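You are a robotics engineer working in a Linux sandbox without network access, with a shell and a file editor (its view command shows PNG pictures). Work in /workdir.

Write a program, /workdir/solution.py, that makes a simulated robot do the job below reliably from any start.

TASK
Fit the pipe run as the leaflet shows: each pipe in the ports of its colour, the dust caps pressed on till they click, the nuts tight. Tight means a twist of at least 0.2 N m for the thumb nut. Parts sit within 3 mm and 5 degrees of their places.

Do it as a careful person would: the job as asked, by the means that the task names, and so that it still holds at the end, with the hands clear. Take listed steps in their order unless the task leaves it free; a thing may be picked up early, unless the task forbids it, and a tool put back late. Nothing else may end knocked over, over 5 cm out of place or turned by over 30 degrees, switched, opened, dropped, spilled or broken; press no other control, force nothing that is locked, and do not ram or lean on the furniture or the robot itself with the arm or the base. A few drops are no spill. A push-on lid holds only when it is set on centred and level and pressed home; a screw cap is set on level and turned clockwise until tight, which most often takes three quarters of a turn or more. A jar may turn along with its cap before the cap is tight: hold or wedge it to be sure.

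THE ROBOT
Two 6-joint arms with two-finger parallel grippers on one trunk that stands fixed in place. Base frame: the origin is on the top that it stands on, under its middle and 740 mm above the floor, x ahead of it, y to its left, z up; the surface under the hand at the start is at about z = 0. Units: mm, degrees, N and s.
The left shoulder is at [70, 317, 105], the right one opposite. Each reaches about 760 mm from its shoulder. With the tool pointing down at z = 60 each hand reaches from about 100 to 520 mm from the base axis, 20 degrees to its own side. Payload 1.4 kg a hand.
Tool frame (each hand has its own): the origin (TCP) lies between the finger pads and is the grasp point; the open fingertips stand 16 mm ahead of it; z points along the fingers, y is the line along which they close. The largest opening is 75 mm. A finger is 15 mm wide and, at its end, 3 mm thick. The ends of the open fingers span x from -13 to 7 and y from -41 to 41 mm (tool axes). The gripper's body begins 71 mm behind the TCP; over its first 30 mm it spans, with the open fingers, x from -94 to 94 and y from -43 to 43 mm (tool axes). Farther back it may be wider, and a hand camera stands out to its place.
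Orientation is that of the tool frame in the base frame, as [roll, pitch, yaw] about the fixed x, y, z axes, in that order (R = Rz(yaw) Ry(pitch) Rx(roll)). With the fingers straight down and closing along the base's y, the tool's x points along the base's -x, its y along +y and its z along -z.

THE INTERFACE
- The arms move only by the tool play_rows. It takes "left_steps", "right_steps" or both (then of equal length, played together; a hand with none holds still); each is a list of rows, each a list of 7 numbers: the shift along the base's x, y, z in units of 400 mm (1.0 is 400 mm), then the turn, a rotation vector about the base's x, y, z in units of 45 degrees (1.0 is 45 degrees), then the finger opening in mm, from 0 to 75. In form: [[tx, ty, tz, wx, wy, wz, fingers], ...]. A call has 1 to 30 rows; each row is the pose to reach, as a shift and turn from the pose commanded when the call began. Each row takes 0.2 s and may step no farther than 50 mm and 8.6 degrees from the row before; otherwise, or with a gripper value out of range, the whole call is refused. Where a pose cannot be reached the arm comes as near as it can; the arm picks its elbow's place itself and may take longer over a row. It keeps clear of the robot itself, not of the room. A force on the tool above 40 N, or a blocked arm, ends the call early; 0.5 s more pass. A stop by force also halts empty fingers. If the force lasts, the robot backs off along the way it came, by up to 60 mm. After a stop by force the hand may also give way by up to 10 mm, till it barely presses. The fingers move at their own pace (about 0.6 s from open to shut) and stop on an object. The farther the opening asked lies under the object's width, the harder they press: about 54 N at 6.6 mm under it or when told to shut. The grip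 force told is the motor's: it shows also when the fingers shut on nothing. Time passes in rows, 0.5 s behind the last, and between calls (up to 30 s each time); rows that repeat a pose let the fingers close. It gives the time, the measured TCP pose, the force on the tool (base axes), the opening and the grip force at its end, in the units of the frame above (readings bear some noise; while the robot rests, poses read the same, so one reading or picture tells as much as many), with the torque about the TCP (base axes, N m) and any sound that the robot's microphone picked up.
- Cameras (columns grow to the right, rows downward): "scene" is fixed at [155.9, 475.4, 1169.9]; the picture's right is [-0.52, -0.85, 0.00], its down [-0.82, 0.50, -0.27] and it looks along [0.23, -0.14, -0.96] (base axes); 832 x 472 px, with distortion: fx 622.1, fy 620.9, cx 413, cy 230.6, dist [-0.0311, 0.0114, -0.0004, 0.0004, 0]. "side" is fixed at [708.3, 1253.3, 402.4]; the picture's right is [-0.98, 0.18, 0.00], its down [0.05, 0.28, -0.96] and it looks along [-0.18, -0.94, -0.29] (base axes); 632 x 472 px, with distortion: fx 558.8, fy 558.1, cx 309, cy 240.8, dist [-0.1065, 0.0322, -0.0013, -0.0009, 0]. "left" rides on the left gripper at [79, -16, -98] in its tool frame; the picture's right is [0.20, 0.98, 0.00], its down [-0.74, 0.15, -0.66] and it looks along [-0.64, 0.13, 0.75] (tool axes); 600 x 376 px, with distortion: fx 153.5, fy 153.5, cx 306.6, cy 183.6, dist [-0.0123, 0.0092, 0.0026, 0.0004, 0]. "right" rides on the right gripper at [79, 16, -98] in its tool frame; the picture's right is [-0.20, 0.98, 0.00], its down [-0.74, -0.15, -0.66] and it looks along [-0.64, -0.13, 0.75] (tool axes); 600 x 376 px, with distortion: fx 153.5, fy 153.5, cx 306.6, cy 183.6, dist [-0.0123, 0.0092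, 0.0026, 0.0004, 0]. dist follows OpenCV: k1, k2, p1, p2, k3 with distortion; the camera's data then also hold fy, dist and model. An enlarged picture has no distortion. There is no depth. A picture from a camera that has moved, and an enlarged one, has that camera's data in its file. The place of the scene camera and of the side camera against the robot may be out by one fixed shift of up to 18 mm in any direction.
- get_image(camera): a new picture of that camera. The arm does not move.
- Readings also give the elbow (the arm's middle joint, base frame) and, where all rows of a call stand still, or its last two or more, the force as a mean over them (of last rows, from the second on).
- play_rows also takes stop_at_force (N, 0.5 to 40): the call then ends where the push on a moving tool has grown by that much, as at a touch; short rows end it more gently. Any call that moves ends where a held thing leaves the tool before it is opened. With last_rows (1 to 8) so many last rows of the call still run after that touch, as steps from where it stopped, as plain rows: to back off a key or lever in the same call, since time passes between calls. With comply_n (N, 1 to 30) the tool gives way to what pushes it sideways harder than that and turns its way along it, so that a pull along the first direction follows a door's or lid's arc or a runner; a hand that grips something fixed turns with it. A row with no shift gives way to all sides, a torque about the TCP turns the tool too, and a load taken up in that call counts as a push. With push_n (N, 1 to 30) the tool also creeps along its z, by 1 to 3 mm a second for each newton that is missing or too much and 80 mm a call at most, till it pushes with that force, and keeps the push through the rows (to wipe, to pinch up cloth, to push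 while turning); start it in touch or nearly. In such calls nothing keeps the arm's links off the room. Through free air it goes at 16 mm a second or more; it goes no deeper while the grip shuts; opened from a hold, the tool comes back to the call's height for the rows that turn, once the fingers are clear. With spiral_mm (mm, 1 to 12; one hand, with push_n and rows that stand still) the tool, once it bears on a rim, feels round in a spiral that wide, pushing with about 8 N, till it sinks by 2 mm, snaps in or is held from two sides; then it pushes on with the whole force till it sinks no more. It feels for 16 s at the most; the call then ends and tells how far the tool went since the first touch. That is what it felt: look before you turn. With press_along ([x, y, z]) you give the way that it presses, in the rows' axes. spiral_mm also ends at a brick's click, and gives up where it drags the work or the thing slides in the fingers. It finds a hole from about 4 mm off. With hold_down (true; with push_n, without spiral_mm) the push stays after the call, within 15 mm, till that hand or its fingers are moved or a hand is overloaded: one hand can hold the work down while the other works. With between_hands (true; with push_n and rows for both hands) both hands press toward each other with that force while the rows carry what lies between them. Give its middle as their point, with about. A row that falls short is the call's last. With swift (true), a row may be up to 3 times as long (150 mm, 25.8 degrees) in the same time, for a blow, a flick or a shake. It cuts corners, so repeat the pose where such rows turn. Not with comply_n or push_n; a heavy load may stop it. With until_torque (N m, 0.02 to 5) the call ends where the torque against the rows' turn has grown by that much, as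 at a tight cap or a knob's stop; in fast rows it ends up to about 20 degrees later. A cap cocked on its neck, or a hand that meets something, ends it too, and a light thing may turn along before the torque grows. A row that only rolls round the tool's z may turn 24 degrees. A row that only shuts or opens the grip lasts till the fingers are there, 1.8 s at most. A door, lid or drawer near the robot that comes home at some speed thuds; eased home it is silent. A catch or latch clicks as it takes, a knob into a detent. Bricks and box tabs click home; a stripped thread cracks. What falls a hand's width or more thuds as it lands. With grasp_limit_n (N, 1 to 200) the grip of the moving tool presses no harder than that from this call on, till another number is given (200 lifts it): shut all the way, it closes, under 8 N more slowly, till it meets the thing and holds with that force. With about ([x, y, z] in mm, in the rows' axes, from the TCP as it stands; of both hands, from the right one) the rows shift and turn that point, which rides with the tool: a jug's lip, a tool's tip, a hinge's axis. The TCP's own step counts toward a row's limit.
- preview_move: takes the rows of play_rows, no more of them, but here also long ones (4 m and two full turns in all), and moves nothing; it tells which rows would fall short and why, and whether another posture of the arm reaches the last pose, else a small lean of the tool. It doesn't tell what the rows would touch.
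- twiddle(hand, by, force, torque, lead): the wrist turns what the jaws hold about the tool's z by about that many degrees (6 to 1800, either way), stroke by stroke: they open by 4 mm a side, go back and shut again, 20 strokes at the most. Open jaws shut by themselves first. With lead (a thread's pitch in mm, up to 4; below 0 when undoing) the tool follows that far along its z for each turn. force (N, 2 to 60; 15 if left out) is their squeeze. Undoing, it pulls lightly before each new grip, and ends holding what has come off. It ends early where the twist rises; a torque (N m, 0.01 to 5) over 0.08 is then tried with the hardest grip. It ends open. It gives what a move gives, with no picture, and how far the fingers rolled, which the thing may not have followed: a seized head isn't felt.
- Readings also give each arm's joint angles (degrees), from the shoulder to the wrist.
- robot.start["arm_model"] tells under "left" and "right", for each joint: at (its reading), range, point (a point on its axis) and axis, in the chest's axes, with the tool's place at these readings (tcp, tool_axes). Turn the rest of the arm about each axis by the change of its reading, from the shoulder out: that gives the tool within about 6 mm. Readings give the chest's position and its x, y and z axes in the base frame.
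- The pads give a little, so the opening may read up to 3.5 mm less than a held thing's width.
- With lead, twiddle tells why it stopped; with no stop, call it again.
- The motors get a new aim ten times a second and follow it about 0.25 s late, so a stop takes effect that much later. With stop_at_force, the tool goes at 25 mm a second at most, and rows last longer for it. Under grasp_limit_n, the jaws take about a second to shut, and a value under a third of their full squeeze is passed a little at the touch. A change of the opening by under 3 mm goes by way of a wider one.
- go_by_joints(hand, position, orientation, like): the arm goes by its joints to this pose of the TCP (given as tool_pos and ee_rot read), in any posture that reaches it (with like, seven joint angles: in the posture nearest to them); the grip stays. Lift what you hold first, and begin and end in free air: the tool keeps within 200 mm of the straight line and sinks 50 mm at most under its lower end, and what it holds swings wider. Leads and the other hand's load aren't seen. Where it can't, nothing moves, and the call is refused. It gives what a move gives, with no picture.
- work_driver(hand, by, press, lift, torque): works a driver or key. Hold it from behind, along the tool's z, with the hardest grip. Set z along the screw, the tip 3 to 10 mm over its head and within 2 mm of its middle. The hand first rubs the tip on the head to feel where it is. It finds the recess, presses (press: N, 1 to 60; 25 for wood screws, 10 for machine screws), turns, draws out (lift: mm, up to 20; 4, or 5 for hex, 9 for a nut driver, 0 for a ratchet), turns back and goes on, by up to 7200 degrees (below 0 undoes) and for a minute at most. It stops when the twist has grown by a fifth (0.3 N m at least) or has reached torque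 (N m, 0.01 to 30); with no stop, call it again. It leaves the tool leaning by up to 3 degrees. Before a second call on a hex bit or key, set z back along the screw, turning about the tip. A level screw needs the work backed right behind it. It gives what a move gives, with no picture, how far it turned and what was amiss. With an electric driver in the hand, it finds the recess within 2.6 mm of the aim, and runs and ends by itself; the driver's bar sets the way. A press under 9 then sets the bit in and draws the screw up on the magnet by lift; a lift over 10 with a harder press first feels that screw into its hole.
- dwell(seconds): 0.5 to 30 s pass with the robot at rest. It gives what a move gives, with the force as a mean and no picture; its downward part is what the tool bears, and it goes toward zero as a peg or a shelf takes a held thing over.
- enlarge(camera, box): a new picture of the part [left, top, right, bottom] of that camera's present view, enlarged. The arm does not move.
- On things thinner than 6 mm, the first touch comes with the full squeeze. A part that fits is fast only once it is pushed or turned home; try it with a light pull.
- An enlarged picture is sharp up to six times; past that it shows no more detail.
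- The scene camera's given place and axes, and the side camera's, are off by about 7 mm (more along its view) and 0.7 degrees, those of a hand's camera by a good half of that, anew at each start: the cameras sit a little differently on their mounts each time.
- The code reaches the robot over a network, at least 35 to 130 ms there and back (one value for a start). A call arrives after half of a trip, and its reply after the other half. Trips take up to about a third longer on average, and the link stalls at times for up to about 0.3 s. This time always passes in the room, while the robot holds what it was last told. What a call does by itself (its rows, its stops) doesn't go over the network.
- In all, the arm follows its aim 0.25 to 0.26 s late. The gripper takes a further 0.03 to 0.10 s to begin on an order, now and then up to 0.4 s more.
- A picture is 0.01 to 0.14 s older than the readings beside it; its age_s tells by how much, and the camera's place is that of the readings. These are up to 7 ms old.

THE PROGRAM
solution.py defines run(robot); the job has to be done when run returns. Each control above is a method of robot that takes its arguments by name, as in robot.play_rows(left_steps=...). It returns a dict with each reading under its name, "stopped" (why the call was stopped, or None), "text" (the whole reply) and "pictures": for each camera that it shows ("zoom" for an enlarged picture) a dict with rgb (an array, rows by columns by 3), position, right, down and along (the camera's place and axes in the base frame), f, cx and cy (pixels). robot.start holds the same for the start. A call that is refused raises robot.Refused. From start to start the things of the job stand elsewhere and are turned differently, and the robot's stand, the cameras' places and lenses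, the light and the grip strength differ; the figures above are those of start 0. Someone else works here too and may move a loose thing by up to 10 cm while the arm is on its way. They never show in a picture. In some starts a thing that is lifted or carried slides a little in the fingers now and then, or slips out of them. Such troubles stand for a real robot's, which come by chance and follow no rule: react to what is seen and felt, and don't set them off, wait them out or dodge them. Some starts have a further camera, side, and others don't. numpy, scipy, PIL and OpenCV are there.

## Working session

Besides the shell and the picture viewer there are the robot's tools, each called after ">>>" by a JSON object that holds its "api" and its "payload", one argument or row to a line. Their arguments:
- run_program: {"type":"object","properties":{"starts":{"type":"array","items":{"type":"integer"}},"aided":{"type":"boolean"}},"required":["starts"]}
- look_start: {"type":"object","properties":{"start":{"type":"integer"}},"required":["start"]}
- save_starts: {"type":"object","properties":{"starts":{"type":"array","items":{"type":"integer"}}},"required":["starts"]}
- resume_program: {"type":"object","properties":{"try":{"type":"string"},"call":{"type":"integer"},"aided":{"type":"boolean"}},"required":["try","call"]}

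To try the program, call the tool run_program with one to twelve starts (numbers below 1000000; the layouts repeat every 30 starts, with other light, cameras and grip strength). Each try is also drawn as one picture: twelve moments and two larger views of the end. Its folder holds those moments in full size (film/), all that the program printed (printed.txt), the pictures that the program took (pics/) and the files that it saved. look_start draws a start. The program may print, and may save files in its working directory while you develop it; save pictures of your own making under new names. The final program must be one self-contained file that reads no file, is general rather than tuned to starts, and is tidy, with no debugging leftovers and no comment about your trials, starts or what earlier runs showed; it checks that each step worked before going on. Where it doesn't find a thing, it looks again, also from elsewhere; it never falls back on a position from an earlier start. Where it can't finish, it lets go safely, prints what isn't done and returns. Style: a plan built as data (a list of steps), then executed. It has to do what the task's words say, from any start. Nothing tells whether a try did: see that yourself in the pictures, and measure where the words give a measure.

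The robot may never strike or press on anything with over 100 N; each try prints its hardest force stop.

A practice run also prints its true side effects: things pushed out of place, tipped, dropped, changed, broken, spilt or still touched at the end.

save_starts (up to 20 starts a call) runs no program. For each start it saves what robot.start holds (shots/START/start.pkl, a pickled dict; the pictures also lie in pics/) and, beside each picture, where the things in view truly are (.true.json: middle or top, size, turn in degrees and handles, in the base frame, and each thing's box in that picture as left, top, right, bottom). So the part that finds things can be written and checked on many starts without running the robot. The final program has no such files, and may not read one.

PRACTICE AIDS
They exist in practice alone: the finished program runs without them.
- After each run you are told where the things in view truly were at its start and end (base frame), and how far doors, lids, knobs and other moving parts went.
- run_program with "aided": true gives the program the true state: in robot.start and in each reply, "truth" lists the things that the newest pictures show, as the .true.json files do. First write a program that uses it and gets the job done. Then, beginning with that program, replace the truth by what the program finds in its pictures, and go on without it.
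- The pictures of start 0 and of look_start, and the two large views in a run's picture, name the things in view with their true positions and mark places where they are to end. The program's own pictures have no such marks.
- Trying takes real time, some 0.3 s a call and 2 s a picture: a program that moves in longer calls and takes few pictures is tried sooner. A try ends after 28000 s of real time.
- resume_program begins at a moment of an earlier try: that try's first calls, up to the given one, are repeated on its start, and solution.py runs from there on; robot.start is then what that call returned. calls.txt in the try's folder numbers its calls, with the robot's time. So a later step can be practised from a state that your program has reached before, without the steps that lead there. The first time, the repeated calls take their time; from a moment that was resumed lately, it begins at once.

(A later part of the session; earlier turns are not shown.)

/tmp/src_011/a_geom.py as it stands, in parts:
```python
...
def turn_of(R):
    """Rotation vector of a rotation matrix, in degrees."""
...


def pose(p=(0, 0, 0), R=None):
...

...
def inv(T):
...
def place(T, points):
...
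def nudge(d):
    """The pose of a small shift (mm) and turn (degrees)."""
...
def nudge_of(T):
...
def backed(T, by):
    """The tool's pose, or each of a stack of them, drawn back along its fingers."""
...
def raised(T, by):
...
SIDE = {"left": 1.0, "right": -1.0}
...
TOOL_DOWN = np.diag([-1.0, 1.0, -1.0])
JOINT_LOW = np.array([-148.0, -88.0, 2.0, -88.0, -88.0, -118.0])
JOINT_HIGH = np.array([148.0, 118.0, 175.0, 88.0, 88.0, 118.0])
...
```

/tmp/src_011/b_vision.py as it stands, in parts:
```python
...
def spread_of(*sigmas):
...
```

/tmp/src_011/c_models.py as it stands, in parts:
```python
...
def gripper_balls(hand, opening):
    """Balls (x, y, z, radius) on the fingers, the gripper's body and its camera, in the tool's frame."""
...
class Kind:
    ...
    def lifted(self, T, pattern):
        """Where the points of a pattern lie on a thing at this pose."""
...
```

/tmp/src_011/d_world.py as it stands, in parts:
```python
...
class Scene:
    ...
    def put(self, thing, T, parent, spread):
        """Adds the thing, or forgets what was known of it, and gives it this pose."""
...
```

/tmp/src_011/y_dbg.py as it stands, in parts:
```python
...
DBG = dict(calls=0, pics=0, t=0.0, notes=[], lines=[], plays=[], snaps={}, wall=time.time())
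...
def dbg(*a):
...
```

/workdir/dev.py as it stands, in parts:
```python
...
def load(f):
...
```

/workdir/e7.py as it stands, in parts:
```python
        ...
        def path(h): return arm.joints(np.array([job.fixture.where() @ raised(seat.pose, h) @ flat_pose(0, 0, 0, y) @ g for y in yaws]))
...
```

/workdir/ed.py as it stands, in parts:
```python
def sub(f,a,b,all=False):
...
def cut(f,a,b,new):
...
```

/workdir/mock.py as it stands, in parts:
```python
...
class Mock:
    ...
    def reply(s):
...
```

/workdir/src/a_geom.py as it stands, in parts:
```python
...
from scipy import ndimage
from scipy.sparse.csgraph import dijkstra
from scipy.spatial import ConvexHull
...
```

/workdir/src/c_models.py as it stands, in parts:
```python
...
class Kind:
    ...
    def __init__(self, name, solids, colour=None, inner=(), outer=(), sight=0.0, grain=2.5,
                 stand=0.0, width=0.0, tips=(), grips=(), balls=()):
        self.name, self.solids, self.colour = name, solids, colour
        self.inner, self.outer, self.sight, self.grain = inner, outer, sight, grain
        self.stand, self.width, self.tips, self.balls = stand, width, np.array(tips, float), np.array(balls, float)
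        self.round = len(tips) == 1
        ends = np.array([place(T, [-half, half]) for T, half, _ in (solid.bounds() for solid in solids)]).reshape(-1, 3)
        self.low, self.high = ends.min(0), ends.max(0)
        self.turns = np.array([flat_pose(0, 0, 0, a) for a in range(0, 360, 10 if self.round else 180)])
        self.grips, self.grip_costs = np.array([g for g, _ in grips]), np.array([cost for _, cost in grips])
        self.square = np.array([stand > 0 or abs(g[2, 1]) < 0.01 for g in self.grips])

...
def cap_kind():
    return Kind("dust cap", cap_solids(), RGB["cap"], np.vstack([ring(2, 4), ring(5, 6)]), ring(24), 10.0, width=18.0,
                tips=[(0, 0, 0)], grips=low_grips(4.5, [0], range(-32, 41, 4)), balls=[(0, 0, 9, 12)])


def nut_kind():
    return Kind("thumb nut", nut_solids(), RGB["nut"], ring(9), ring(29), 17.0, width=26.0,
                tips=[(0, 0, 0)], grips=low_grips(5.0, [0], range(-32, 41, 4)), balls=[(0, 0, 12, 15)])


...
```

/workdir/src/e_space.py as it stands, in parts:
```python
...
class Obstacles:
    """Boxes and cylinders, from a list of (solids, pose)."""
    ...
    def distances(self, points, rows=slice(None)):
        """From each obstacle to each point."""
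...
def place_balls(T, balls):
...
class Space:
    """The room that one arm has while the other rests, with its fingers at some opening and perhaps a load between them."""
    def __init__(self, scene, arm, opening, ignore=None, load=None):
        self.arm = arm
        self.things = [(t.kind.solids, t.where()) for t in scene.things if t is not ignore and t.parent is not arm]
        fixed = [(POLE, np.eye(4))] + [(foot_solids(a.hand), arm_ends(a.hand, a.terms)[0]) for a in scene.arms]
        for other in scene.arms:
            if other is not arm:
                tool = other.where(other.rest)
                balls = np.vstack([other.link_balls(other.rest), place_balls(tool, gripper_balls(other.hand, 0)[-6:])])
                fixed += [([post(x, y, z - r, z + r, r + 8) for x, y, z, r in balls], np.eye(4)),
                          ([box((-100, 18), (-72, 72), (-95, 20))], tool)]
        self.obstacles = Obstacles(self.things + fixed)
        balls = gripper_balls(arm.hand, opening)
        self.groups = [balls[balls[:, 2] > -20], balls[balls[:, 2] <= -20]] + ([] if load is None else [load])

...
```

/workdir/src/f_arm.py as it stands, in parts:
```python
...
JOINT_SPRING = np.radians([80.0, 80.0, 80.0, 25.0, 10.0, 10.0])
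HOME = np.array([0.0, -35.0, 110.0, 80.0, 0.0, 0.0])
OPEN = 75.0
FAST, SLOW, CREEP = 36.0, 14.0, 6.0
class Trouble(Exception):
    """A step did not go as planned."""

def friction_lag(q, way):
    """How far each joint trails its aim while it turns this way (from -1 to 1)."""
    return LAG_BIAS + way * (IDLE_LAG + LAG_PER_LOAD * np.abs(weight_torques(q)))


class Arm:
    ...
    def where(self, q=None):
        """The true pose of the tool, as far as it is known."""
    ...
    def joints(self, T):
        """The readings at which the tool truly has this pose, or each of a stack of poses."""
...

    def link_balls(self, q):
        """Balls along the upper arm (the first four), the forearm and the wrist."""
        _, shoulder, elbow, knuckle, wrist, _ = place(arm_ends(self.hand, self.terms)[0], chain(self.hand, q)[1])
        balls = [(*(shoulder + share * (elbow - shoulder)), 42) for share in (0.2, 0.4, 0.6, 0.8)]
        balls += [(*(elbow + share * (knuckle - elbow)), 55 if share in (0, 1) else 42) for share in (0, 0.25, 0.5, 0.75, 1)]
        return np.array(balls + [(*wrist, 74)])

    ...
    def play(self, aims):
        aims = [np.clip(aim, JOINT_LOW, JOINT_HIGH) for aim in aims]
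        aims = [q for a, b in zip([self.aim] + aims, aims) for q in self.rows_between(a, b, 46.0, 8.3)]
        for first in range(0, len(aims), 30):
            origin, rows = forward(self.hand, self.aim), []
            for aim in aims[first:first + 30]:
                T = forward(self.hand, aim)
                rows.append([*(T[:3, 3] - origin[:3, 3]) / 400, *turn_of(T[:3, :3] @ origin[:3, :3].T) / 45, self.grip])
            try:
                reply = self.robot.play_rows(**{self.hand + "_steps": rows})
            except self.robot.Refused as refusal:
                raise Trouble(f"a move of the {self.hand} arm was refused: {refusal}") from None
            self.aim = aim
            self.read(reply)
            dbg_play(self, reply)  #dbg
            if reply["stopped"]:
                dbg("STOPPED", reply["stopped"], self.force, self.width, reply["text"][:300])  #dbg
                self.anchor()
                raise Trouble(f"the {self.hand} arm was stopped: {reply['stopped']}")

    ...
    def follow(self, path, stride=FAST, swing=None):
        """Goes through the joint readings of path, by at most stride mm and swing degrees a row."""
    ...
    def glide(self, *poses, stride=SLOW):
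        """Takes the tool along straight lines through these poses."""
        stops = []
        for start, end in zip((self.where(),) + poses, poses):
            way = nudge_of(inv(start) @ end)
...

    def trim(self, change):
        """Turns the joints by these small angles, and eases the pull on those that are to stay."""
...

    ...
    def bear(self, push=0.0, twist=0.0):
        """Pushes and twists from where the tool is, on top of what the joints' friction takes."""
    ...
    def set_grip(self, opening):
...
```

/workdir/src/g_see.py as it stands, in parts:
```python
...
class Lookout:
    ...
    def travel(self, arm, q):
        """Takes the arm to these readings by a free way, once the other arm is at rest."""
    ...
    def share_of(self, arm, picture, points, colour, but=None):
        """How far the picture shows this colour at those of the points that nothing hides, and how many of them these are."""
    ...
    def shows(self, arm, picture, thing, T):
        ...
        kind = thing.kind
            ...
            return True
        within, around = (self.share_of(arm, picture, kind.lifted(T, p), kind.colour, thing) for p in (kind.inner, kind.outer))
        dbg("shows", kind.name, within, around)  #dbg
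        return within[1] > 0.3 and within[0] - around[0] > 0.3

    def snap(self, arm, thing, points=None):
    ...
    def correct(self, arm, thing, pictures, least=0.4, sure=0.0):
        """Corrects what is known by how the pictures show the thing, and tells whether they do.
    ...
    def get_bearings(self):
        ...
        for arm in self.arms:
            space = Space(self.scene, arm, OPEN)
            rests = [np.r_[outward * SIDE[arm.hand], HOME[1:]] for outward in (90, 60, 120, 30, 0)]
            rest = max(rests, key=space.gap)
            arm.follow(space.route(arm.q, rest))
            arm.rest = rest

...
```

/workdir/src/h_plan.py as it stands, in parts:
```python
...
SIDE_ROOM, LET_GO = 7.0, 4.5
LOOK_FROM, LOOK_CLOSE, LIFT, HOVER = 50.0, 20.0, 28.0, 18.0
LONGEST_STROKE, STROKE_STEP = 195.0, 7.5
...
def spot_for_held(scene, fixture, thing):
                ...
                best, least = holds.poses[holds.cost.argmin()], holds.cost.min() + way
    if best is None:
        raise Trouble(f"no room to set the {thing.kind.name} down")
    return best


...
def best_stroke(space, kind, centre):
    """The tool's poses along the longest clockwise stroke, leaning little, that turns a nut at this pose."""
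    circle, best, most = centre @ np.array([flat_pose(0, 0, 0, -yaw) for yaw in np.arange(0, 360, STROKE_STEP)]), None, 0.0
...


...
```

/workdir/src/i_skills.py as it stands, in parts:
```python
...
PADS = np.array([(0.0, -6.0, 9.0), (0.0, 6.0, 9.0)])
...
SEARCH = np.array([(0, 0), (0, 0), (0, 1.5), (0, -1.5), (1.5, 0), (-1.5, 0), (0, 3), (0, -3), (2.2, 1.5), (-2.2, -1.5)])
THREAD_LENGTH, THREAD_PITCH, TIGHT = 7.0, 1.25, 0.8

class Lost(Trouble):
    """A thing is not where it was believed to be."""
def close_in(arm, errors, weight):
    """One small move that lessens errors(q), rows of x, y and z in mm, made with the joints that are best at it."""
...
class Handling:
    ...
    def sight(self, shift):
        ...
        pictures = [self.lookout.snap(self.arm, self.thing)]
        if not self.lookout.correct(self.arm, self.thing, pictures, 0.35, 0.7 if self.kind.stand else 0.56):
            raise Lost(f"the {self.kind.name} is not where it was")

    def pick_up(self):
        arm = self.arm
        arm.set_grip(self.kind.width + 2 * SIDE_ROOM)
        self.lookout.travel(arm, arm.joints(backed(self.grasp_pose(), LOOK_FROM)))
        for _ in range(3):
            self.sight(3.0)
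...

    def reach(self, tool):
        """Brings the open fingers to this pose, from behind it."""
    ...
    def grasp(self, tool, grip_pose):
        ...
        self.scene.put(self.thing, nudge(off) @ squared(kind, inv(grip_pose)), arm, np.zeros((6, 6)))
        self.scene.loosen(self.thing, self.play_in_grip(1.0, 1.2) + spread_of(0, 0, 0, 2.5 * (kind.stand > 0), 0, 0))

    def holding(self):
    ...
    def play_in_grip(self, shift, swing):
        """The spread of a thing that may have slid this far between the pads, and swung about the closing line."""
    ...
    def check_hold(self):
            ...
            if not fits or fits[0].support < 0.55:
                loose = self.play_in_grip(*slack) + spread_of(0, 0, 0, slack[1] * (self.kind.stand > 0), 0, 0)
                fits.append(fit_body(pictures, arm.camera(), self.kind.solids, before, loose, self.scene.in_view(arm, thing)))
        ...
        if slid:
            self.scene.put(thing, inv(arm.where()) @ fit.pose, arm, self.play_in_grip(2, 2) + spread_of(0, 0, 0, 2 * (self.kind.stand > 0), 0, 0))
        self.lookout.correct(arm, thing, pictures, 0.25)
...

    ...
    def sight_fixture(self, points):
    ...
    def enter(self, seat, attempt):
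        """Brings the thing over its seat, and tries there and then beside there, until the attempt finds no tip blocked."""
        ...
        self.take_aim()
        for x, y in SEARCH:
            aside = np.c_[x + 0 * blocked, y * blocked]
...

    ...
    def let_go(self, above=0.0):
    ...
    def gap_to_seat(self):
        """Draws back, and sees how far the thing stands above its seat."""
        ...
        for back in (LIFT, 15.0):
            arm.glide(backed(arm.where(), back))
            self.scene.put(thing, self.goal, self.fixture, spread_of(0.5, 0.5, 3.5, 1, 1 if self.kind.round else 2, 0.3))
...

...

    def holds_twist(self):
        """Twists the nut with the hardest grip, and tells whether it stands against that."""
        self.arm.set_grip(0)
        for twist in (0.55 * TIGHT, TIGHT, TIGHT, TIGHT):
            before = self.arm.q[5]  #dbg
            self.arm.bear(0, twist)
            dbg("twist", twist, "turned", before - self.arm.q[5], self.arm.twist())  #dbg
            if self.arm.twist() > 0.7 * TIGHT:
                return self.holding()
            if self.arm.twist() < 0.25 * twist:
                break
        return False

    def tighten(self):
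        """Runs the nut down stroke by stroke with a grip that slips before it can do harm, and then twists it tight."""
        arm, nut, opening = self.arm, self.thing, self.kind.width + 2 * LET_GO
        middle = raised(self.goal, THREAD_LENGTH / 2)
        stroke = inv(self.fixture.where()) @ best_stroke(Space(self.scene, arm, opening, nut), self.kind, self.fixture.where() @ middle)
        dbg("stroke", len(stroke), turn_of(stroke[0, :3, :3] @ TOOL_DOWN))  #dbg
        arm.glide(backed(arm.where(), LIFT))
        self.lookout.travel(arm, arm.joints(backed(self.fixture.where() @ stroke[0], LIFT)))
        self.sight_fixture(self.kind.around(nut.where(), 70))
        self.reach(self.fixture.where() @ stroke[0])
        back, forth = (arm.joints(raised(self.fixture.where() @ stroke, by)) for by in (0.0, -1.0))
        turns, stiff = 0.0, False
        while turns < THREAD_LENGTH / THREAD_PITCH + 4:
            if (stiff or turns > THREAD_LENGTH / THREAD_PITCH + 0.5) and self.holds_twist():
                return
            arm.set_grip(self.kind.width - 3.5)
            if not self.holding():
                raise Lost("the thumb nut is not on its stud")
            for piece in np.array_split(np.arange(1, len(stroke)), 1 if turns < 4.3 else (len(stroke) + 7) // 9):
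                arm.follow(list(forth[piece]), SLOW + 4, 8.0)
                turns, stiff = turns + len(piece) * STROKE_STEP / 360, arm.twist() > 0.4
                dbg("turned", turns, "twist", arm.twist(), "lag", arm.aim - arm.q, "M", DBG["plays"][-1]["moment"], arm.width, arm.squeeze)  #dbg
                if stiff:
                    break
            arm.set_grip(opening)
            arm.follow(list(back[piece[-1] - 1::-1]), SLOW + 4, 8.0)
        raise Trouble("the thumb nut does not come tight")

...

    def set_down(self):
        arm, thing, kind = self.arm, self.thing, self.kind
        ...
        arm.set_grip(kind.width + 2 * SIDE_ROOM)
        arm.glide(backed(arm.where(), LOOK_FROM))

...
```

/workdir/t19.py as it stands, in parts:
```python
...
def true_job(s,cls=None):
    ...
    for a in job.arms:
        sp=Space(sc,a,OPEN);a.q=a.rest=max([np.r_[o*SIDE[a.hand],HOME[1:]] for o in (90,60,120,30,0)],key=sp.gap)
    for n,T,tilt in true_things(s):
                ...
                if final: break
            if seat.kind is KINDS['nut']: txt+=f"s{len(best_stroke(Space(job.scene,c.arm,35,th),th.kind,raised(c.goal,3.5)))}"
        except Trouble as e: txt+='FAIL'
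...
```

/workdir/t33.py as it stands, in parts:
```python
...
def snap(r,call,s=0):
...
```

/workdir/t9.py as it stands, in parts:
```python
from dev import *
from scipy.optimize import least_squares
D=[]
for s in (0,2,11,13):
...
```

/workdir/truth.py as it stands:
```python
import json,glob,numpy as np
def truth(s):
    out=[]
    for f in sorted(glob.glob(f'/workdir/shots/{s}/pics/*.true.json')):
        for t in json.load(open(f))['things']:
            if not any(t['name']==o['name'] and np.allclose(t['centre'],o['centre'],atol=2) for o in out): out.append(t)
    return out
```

View /workdir/v/a.png

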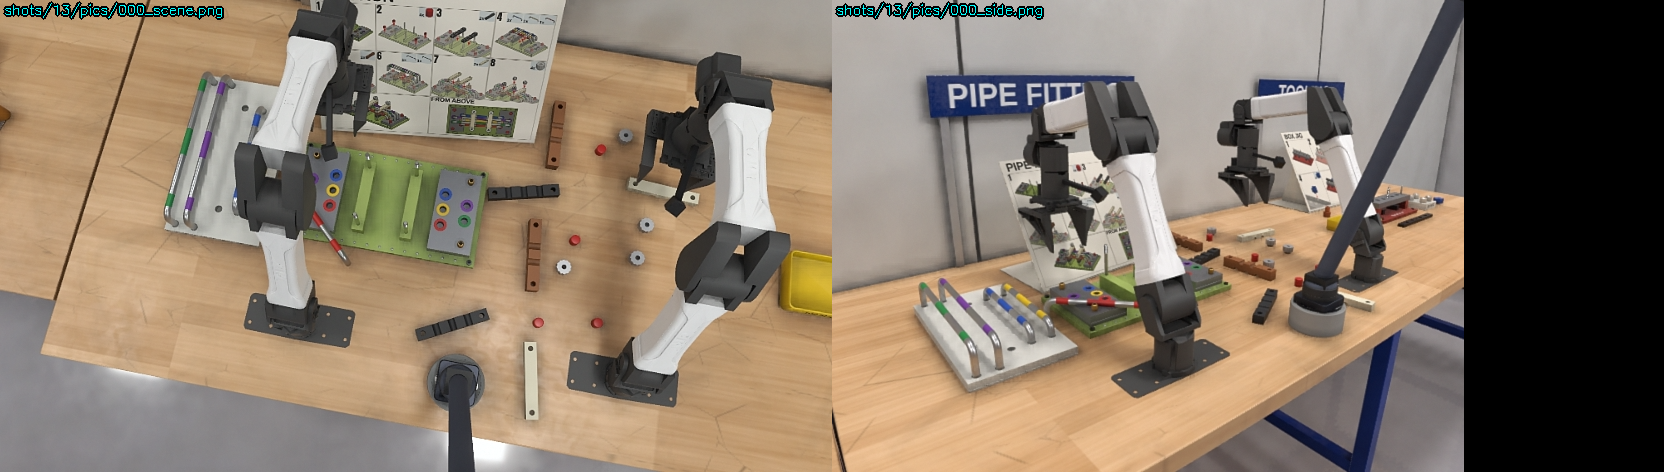

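```bash
cd /workdir; python3 - <<'E'
from dev import *
from t33 import snap
job=snap('013_start13',93)
a=job.arms[0]
L=pickle.load(open('runs/013_start13/log.pkl','rb'))
for p in L['plays']:
  if p['call'] in(92,93,95):
    q=p['q'];B=place_balls(p['T'],gripper_balls('left',17));Lk=a.link_balls(q)
    for t in job.scene.things:
        ob=Obstacles([(t.kind.solids,t.where())]);d=ob.distances(B[:,:3]).min(0)-B[:,3];dl=ob.distances(Lk[:,:3]).min(0)-Lk[:,3]
        if min(d.min(),dl.min())<60: print(p['call'],t.kind.name,d.min().round(1),gripper_balls('left',17)[d.argmin()],dl.min().round(1),dl.argmin())
print(turn_of(p['T'][:3,:3]@TOOL_DOWN))
E
```

```text
92 base plate -2.4 [-4.4 -8.5 16.   0.5] 106.2 9
92 leaflet 56.2 [-88. -50. -68.  10.] 68.2 9
92 red pipe 44.1 [ 7.   11.25 16.    0.5 ] 103.9 0
93 base plate -2.5 [-4.4 -8.5 16.   0.5] 105.6 9
93 leaflet 54.9 [-88. -50. -68.  10.] 67.1 9
93 red pipe 44.2 [ 7.   11.25 16.    0.5 ] 103.8 0
95 base plate -2.1 [-4.4 -8.5 16.   0.5] 104.7 9
95 leaflet 53.6 [-88. -50. -68.  10.] 65.9 9
95 red pipe 44.2 [ 7.   11.25 16.    0.5 ] 103.8 0
[-14.65 -19.72 -91.84]
```

```bash
cd /workdir; cp -r src src_013; cat > p1.py <<'E'
from ed import *
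sub('a_geom.py',"from scipy.sparse.csgraph","from scipy.optimize import least_squares\nfrom scipy.sparse.csgraph")
# arm
sub('f_arm.py','''def friction_lag''','''class Slipped(Trouble):
    """A move ended because the held thing did not follow the fingers."""


def friction_lag''')
sub('f_arm.py','''    def link_balls(self, q):''','''    def nearest(self, T, q):
        """Readings near q and within the joints' range that bring the tool to this place, turned as nearly right as may be."""
        exact = self.joints(T)
        if (exact > JOINT_LOW).all() and (exact < JOINT_HIGH).all():
            return exact
        best = least_squares(lambda q: nudge_of(inv(T) @ self.where(q)) * (1, 1, 1, 0.2, 0.2, 0.2),
                             np.clip(q, JOINT_LOW + 1, JOINT_HIGH - 1), bounds=(JOINT_LOW + 0.5, JOINT_HIGH - 0.5), max_nfev=20)
        if np.linalg.norm(best.fun) > 2.5:
            raise Trouble(f"the {self.hand} arm cannot go straight on")
        return best.x

    def link_balls(self, q):''')
cut('f_arm.py','''        stops = []
''','''    def trim(''','''        path = [self.q]
        for start, end in zip((self.where(),) + poses, poses):
            way = nudge_of(inv(start) @ end)
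            count = int(np.linalg.norm(way[:3]) / 18) + 1
            for k in range(count):
                path.append(self.nearest(start @ nudge(way * (k + 1) / count), path[-1]))
        self.follow(path[1:], stride)

    def draw_back(self, by):
        """Takes the tool back along its fingers, or else upward."""
        try:
            self.glide(backed(self.where(), by))
        except Trouble:
            self.glide(raised(self.where(), by))

''')
sub('f_arm.py','''            if reply["stopped"]:
''','''            if reply["stopped"] or "out of reach" in reply["text"]:
''')
sub('f_arm.py','''                raise Trouble(f"the {self.hand} arm was stopped: {reply['stopped']}")''',
'''                why = reply["stopped"] or "out of reach"
                raise (Slipped if "left the tool" in why else Trouble)(f"the {self.hand} arm was stopped: {why}")''')
sub('f_arm.py','''HOME = np.array([0.0, -35.0, 110.0, 80.0, 0.0, 0.0])''','''HOME = np.array([0.0, -35.0, 110.0, 80.0, 0.0, 0.0])
REST_POSTURES = [np.array([-8.0, 105.0, 80.0, 0.0, 0.0]), HOME[1:]]''')
sub('e_space.py','r + 8) for','r + 20) for')
sub('g_see.py','''            space = Space(self.scene, arm, OPEN)
            rests = [np.r_[outward * SIDE[arm.hand], HOME[1:]] for outward in (90, 60, 120, 30, 0)]
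            rest = max(rests, key=space.gap)
''','''            space = Space(self.scene, arm, OPEN)
            rest = max((np.r_[outward * SIDE[arm.hand], posture] for posture in REST_POSTURES for outward in (90, 60, 120)), key=space.gap)
''')
sub('/workdir/t19.py',"max([np.r_[o*SIDE[a.hand],HOME[1:]] for o in (90,60,120,30,0)],key=sp.gap)","max([np.r_[o*SIDE[a.hand],p] for p in REST_POSTURES for o in (90,60,120)],key=sp.gap)")
# colour of polished things
sub('g_see.py','''        within, around = (self.share_of(arm, picture, kind.lifted(T, p), kind.colour, thing) for p in (kind.inner, kind.outer))
        dbg("shows", kind.name, within, around)  #dbg
        return within[1] > 0.3 and within[0] - around[0] > 0.3
''','''        for colour in np.outer(kind.shades, kind.colour):
            within, around = (self.share_of(arm, picture, kind.lifted(T, p), colour, thing) for p in (kind.inner, kind.outer))
            dbg("shows", kind.name, within, around)  #dbg
            if within[1] > 0.3 and within[0] - around[0] > 0.3:
                return True
        return False
''')
sub('c_models.py','''tips=(), grips=(), balls=()):
        self.name, self.solids, self.colour = name, solids, colour''','''tips=(), grips=(), balls=(), shades=(1.0,)):
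        self.name, self.solids, self.colour, self.shades = name, solids, colour, shades''')
sub('c_models.py','''balls=[(0, 0, 12, 15)])''','''balls=[(0, 0, 12, 15)], shades=(1.0, 0.7, 0.45))''')
sub('c_models.py','range(-32, 41, 4)','range(-44, 41, 4)',True)
sub('i_skills.py','0.7 if self.kind.stand else 0.56','0.7 if self.kind.stand else 0.52')
# reach
sub('i_skills.py','''        arm = self.arm
        behind = np.linalg.norm(tool[:3, 3] - arm.where()[:3, 3])
        arm.glide(backed(tool, 0.6 * behind), backed(tool, 1.0), stride=8)
''','''        arm, behind = self.arm, backed(tool, LOOK_CLOSE)
        if np.linalg.norm(behind[:3, 3] - arm.where()[:3, 3]) > 6:
            arm.glide(behind, stride=8)
        for _ in range(3):
            if np.abs(place(inv(tool) @ arm.where(), PADS.mean(0))[:2]).max() > 2.5:
                close_in(arm, lambda q: place(arm.where(q), PADS) - place(behind, PADS), (0.7, 0.7, 0.7))
        arm.glide(backed(tool, 0.6 * LOOK_CLOSE), backed(tool, 1.0), stride=8)
''')
# pipe roll
sub('i_skills.py','spread_of(0, 0, 0, 2.5 * (kind.stand > 0), 0, 0)','spread_of(0, 0, 0, 0.6 * (kind.stand > 0), 0, 0)')
sub('i_skills.py','spread_of(0, 0, 0, slack[1] * (self.kind.stand > 0), 0, 0)','spread_of(0, 0, 0, (slack[1] - 3) * (self.kind.stand > 0), 0, 0)')
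sub('i_skills.py','self.play_in_grip(2, 2) + spread_of(0, 0, 0, 2 * (self.kind.stand > 0), 0, 0))','self.play_in_grip(2, 2))')
sub('i_skills.py','''        for x, y in SEARCH:''','''        for x, y in sorted(SEARCH, key=lambda by: np.hypot(by[0] * (2.2 if self.kind.stand else 1.0), by[1])):''')
sub('i_skills.py','THREAD_PITCH, TIGHT = 7.0, 1.25, 0.8','THREAD_PITCH, TIGHT = 7.0, 1.25, 0.65')
cut('i_skills.py','    def holds_twist','    def set_down','''    def holds_twist(self):
        """Twists the nut with the hardest grip, and tells whether it stands against that."""
        arm, most = self.arm, 0.0
        arm.set_grip(0)
        if not self.holding():
            raise Lost("the thumb nut is not on its stud")
        for twist in (0.6 * TIGHT, TIGHT, TIGHT, TIGHT, TIGHT):
            before = arm.q[5]  #dbg
            try:
                arm.bear(0, twist)
            except Slipped:
                return True
            most = max(most, arm.twist())
            dbg("twist", twist, "turned", before - arm.q[5], arm.twist())  #dbg
            if arm.twist() > 0.8 * TIGHT or arm.twist() < 0.3 * twist:
                break
        return arm.twist() > 0.6 * TIGHT

    def turn_along(self, path):
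        """Turns the nut through these readings with a light grip, and tells whether it has grown stiff."""
        try:
            self.arm.follow(list(path), SLOW + 4, 8.0)
        except Slipped:
            return True
        dbg("turned", "twist", self.arm.twist(), "M", DBG["plays"][-1]["moment"], self.arm.width, self.arm.squeeze)  #dbg
        return self.arm.twist() > 0.3

    def take_up_stroke(self):
        """Brings the open fingers of the arm that turns it best around the nut. Gives the stroke in the base plate's frame."""
        nut, opening = self.thing, self.kind.width + 2 * SIDE_ROOM
        middle = self.fixture.where() @ raised(self.goal, THREAD_LENGTH / 2)
        self.arm.draw_back(LIFT)
        strokes = {arm: best_stroke(Space(self.scene, arm, opening, nut), self.kind, middle) for arm in self.scene.arms}
        self.arm = arm = max(strokes, key=lambda each: strokes[each][1] * (1.5 if each is self.arm else 1.0))
        if strokes[arm][0] is None:
            raise Trouble("no room to turn the thumb nut")
        stroke = inv(self.fixture.where()) @ strokes[arm][0]
        dbg("stroke", arm.hand, len(stroke), turn_of(stroke[0, :3, :3] @ TOOL_DOWN))  #dbg
        arm.set_grip(opening)
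        self.lookout.travel(arm, arm.joints(backed(self.fixture.where() @ stroke[0], LIFT)))
        self.sight_fixture(self.kind.around(nut.where(), 70))
        self.scene.put(nut, raised(self.goal, THREAD_LENGTH), self.fixture, spread_of(0.4, 0.4, 3, 0.3, 0.3, 0.3))
        self.lookout.correct(arm, nut, [self.lookout.snap(arm, nut)], 0.35)
        self.reach(self.fixture.where() @ stroke[0])
        return stroke

    def tighten(self):
        """Runs the nut down stroke by stroke with a grip that slips before it can do harm, and then twists it tight."""
        stroke, arm = self.take_up_stroke(), self.arm
        back, forth = (arm.joints(raised(self.fixture.where() @ stroke, by)) for by in (0.0, -1.0))
        turns, stiff = 0.0, False

        def step_reached():
            return int(np.abs(back - arm.q).max(1).argmin())
        while turns < THREAD_LENGTH / THREAD_PITCH + 4:
            if (stiff or turns > THREAD_LENGTH / THREAD_PITCH + 1) and self.holds_twist():
                return
            arm.set_grip(self.kind.width - 3.5)
            if not self.holding():
                raise Lost("the thumb nut is not on its stud")
            rest = forth[min(step_reached() + 1, len(forth) - 1):]
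            stiff = any(self.turn_along(piece) for piece in np.array_split(rest, 1 if turns < 4.3 else (len(rest) + 8) // 9))
            turns += max(1, step_reached()) * STROKE_STEP / 360
            dbg("turns", turns, stiff)  #dbg
            arm.set_grip(self.kind.width + 2 * SIDE_ROOM)
            arm.follow(list(back[max(0, step_reached() - 1)::-1]), SLOW + 4, 8.0)
        raise Trouble("the thumb nut does not come tight")

    def screw_on(self, seat):
        self.enter(seat, self.catch_thread)
        self.let_go(THREAD_LENGTH)
        for _ in range(3):
            try:
                self.tighten()
                self.let_go()
                if self.gap_to_seat() < 3:
                    return
            except Lost:
                raise
            except Trouble as trouble:  #dbg
                dbg("TROUBLE nut", trouble)  #dbg
                self.let_go(THREAD_LENGTH)  #dbg
            except Trouble:
                self.let_go(THREAD_LENGTH)
        raise Trouble("the thumb nut does not go down tight")

''')
sub('i_skills.py','''        arm, most = self.arm, 0.0
''','''        arm = self.arm
''')
sub('i_skills.py','''            most = max(most, arm.twist())
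''','')
sub('i_skills.py','arm.glide(backed(arm.where(), back))','arm.draw_back(back)')
sub('i_skills.py','arm.glide(backed(arm.where(), LOOK_FROM))','arm.draw_back(LOOK_FROM)')
sub('i_skills.py','arm.glide(backed(arm.where(), LIFT))','arm.draw_back(LIFT)')
sub('h_plan.py','''that turns a nut at this pose."""''','''that turns a nut at this pose, and its worth."""''')
sub('h_plan.py','''    if best is None:
        raise Trouble("no room to turn the thumb nut")
    return best
''','''    return best, most
''')
sub('/workdir/t19.py','''txt+=f"s{len(best_stroke(Space(job.scene,c.arm,35,th),th.kind,raised(c.goal,3.5)))}"''','''txt+="s"+"/".join(f"{best_stroke(Space(job.scene,a,40,th),th.kind,raised(c.goal,3.5))[1]:.0f}" for a in job.arms)''')
E
python3 p1.py; python3 build.py; (timeout 560 python3 t19.py 0 2 4 6 8 15 > /tmp/a.txt &  timeout 560 python3 t19.py 16 18 19 3 13 17 > /tmp/b.txt; wait); cat /tmp/a.txt /tmp/b.txt
```

```text
2233 lines
0 20s dus:l4>l9(0,-36) bla:l8(0,-28) bla:l8>l4(0,-16) yel:l13(23,-32) blu:l9(48,-8)>l4 red:l10(-32,0) bro:l6(0,-28) bro:l5(0,-16) pur:l10(64,-7)>l3 gre:l12(72,-14)>l3 cre:l9(0,-28) cre:l9(0,-16) thu:l7(0,-24)s51/0 thu:l5(0,-16)s74/0 thu:l6(0,-16)s74/0 thu:l6(0,-20)s195/0
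2 13s dus:r7(0,-16) bla:r4 bla:r3 yel:r9 blu:r5 red:r5 bro:r3 bro:r12(16,8)>r3 pur:l5(0,-24) gre:l5(0,-24) cre:r5 cre:r4 thu:r5s34/195 thu:r5(0,-12)s0/195 thu:r5(0,-16)s48/195 thu:r9(0,-32)s19/195
4 15s dus:r10(0,-24) bla:r5(0,-20) bla:r4 yel:l6 blu:l3 red:l3 bro:r5(0,-20) bro:r4(0,-12) pur:l2 gre:l2 cre:r6(0,-20) cre:r5(0,-12) thu:l5(0,-12)s95/68 thu:r5(0,-12)s58/124 thu:r6s195/129 thu:r5s90/195
6 14s dus:r2>l3 bla:l4 bla:r8(0,-28) yel:l4 blu:l7 red:l3 bro:l9(0,-44) bro:r7(0,-32) pur:l2 gre:l2 cre:l7(0,-28) cre:r8(0,-32) thu:l4s195/32 thu:l6(0,-16)s154/51 thu:r8(0,-28)s195/45 thu:r9(0,-32)s195/76
8 8s dus:l8(0,-24) bla:l6(0,-20) bla:r6(0,-20) yel:l2 blu:l3 red:l3 bro:r8(0,24) bro:r6(0,-20) pur:l2 gre:l2 cre:r8(0,-40) cre:r6(0,-24) thu:r8(0,-32)s195/42 thu:r6(0,-20)s95/65 thu:r6(0,-20)s195/59 thu:r10(0,-44)s195/118
15 15s dus:l7 bla:l2 bla:r2>l3 yel:l6 blu:l5(16,0) red:l4 bro:l3 bro:l6(0,-20) pur:l4 gre:l4 cre:l5 cre:r2>l4 thu:l4s195/0 thu:l4s195/8 thu:l3s195/0 thu:l4(0,-12)s195/29
16 12s dus:r10(0,-40) bla:l4 bla:r6(0,-20) yel:l5 blu:l3 red:l3 bro:r8(0,28) bro:r5(0,-20) pur:l2 gre:l2 cre:r9(0,-40) cre:r7(0,-24) thu:l6(0,-12)s195/42 thu:r6(0,-20)s95/65 thu:r7(0,-20)s195/59 thu:r6s195/118
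18 13s dus:r3 bla:r5 bla:r6 yel:r5 blu:r3 red:l9(0,-24) bro:r3 bro:r13(-16,24)>r3 pur:l5(0,-24) gre:l5(0,-24) cre:r5 cre:r5 thu:r4s34/195 thu:r4s0/195 thu:r4(0,-12)s48/195 thu:r5(0,-12)s19/195
19 10s dus:r10(0,-40) bla:l9(0,-12) bla:r6(0,-20) yel:l2 blu:l3 red:l3 bro:l4 bro:r6(0,-24) pur:l2 gre:l2 cre:l9(0,-28) cre:r7(0,-24) thu:l5s195/42 thu:r6(0,-20)s95/65 thu:r6(0,-20)s195/59 thu:r5(0,-12)s195/118
3 17s dus:r4 bla:r3 bla:r3 yel:r5 blu:r5 red:l9(0,-24) bro:r3 bro:r4 pur:l5(0,-24) gre:l5(0,-24) cre:r4 cre:r7(0,-28) thu:r4s34/195 thu:r5(0,-12)s0/195 thu:r6(0,-20)s48/195 thu:r8s21/195
13 8s dus:l4 bla:l4 bla:l5(0,-12) yel:l2 blu:l3 red:l8(0,-24) bro:l4(0,-12) bro:l9(0,-44) pur:l2 gre:l2 cre:l5 cre:r10(0,28) thu:l5(0,-12)s195/16 thu:r8(0,-32)s195/42 thu:r9(0,-40)s195/32 thu:r8(0,-24)s195/55
17 15s dus:l3 bla:r9(0,28) bla:r14(8,-24)>l4(0,-12) yel:l2 blu:l3 red:l3 bro:l8(0,-32) bro:l16(0,-16) pur:l2 gre:l2 cre:r8(0,-40) cre:r6(0,-24) thu:l5s195/42 thu:r6(0,-20)s95/65 thu:r6(0,-20)s195/59 thu:r5(0,-12)s195/118
```

```bash
cd /workdir; (timeout 560 python3 t21.py 0 6 > /tmp/a.txt &  timeout 560 python3 t21.py 3 17 > /tmp/b.txt; wait); cat /tmp/a.txt /tmp/b.txt
```

```text
0 1771.0000000001842 866 49.03736591339111 []
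6 1627.000000000171 733 27.189119815826416 []
3 1540.0000000001605 699 31.69570231437683 []
17 1607.2000000001667 740 26.86099934577942 []
```

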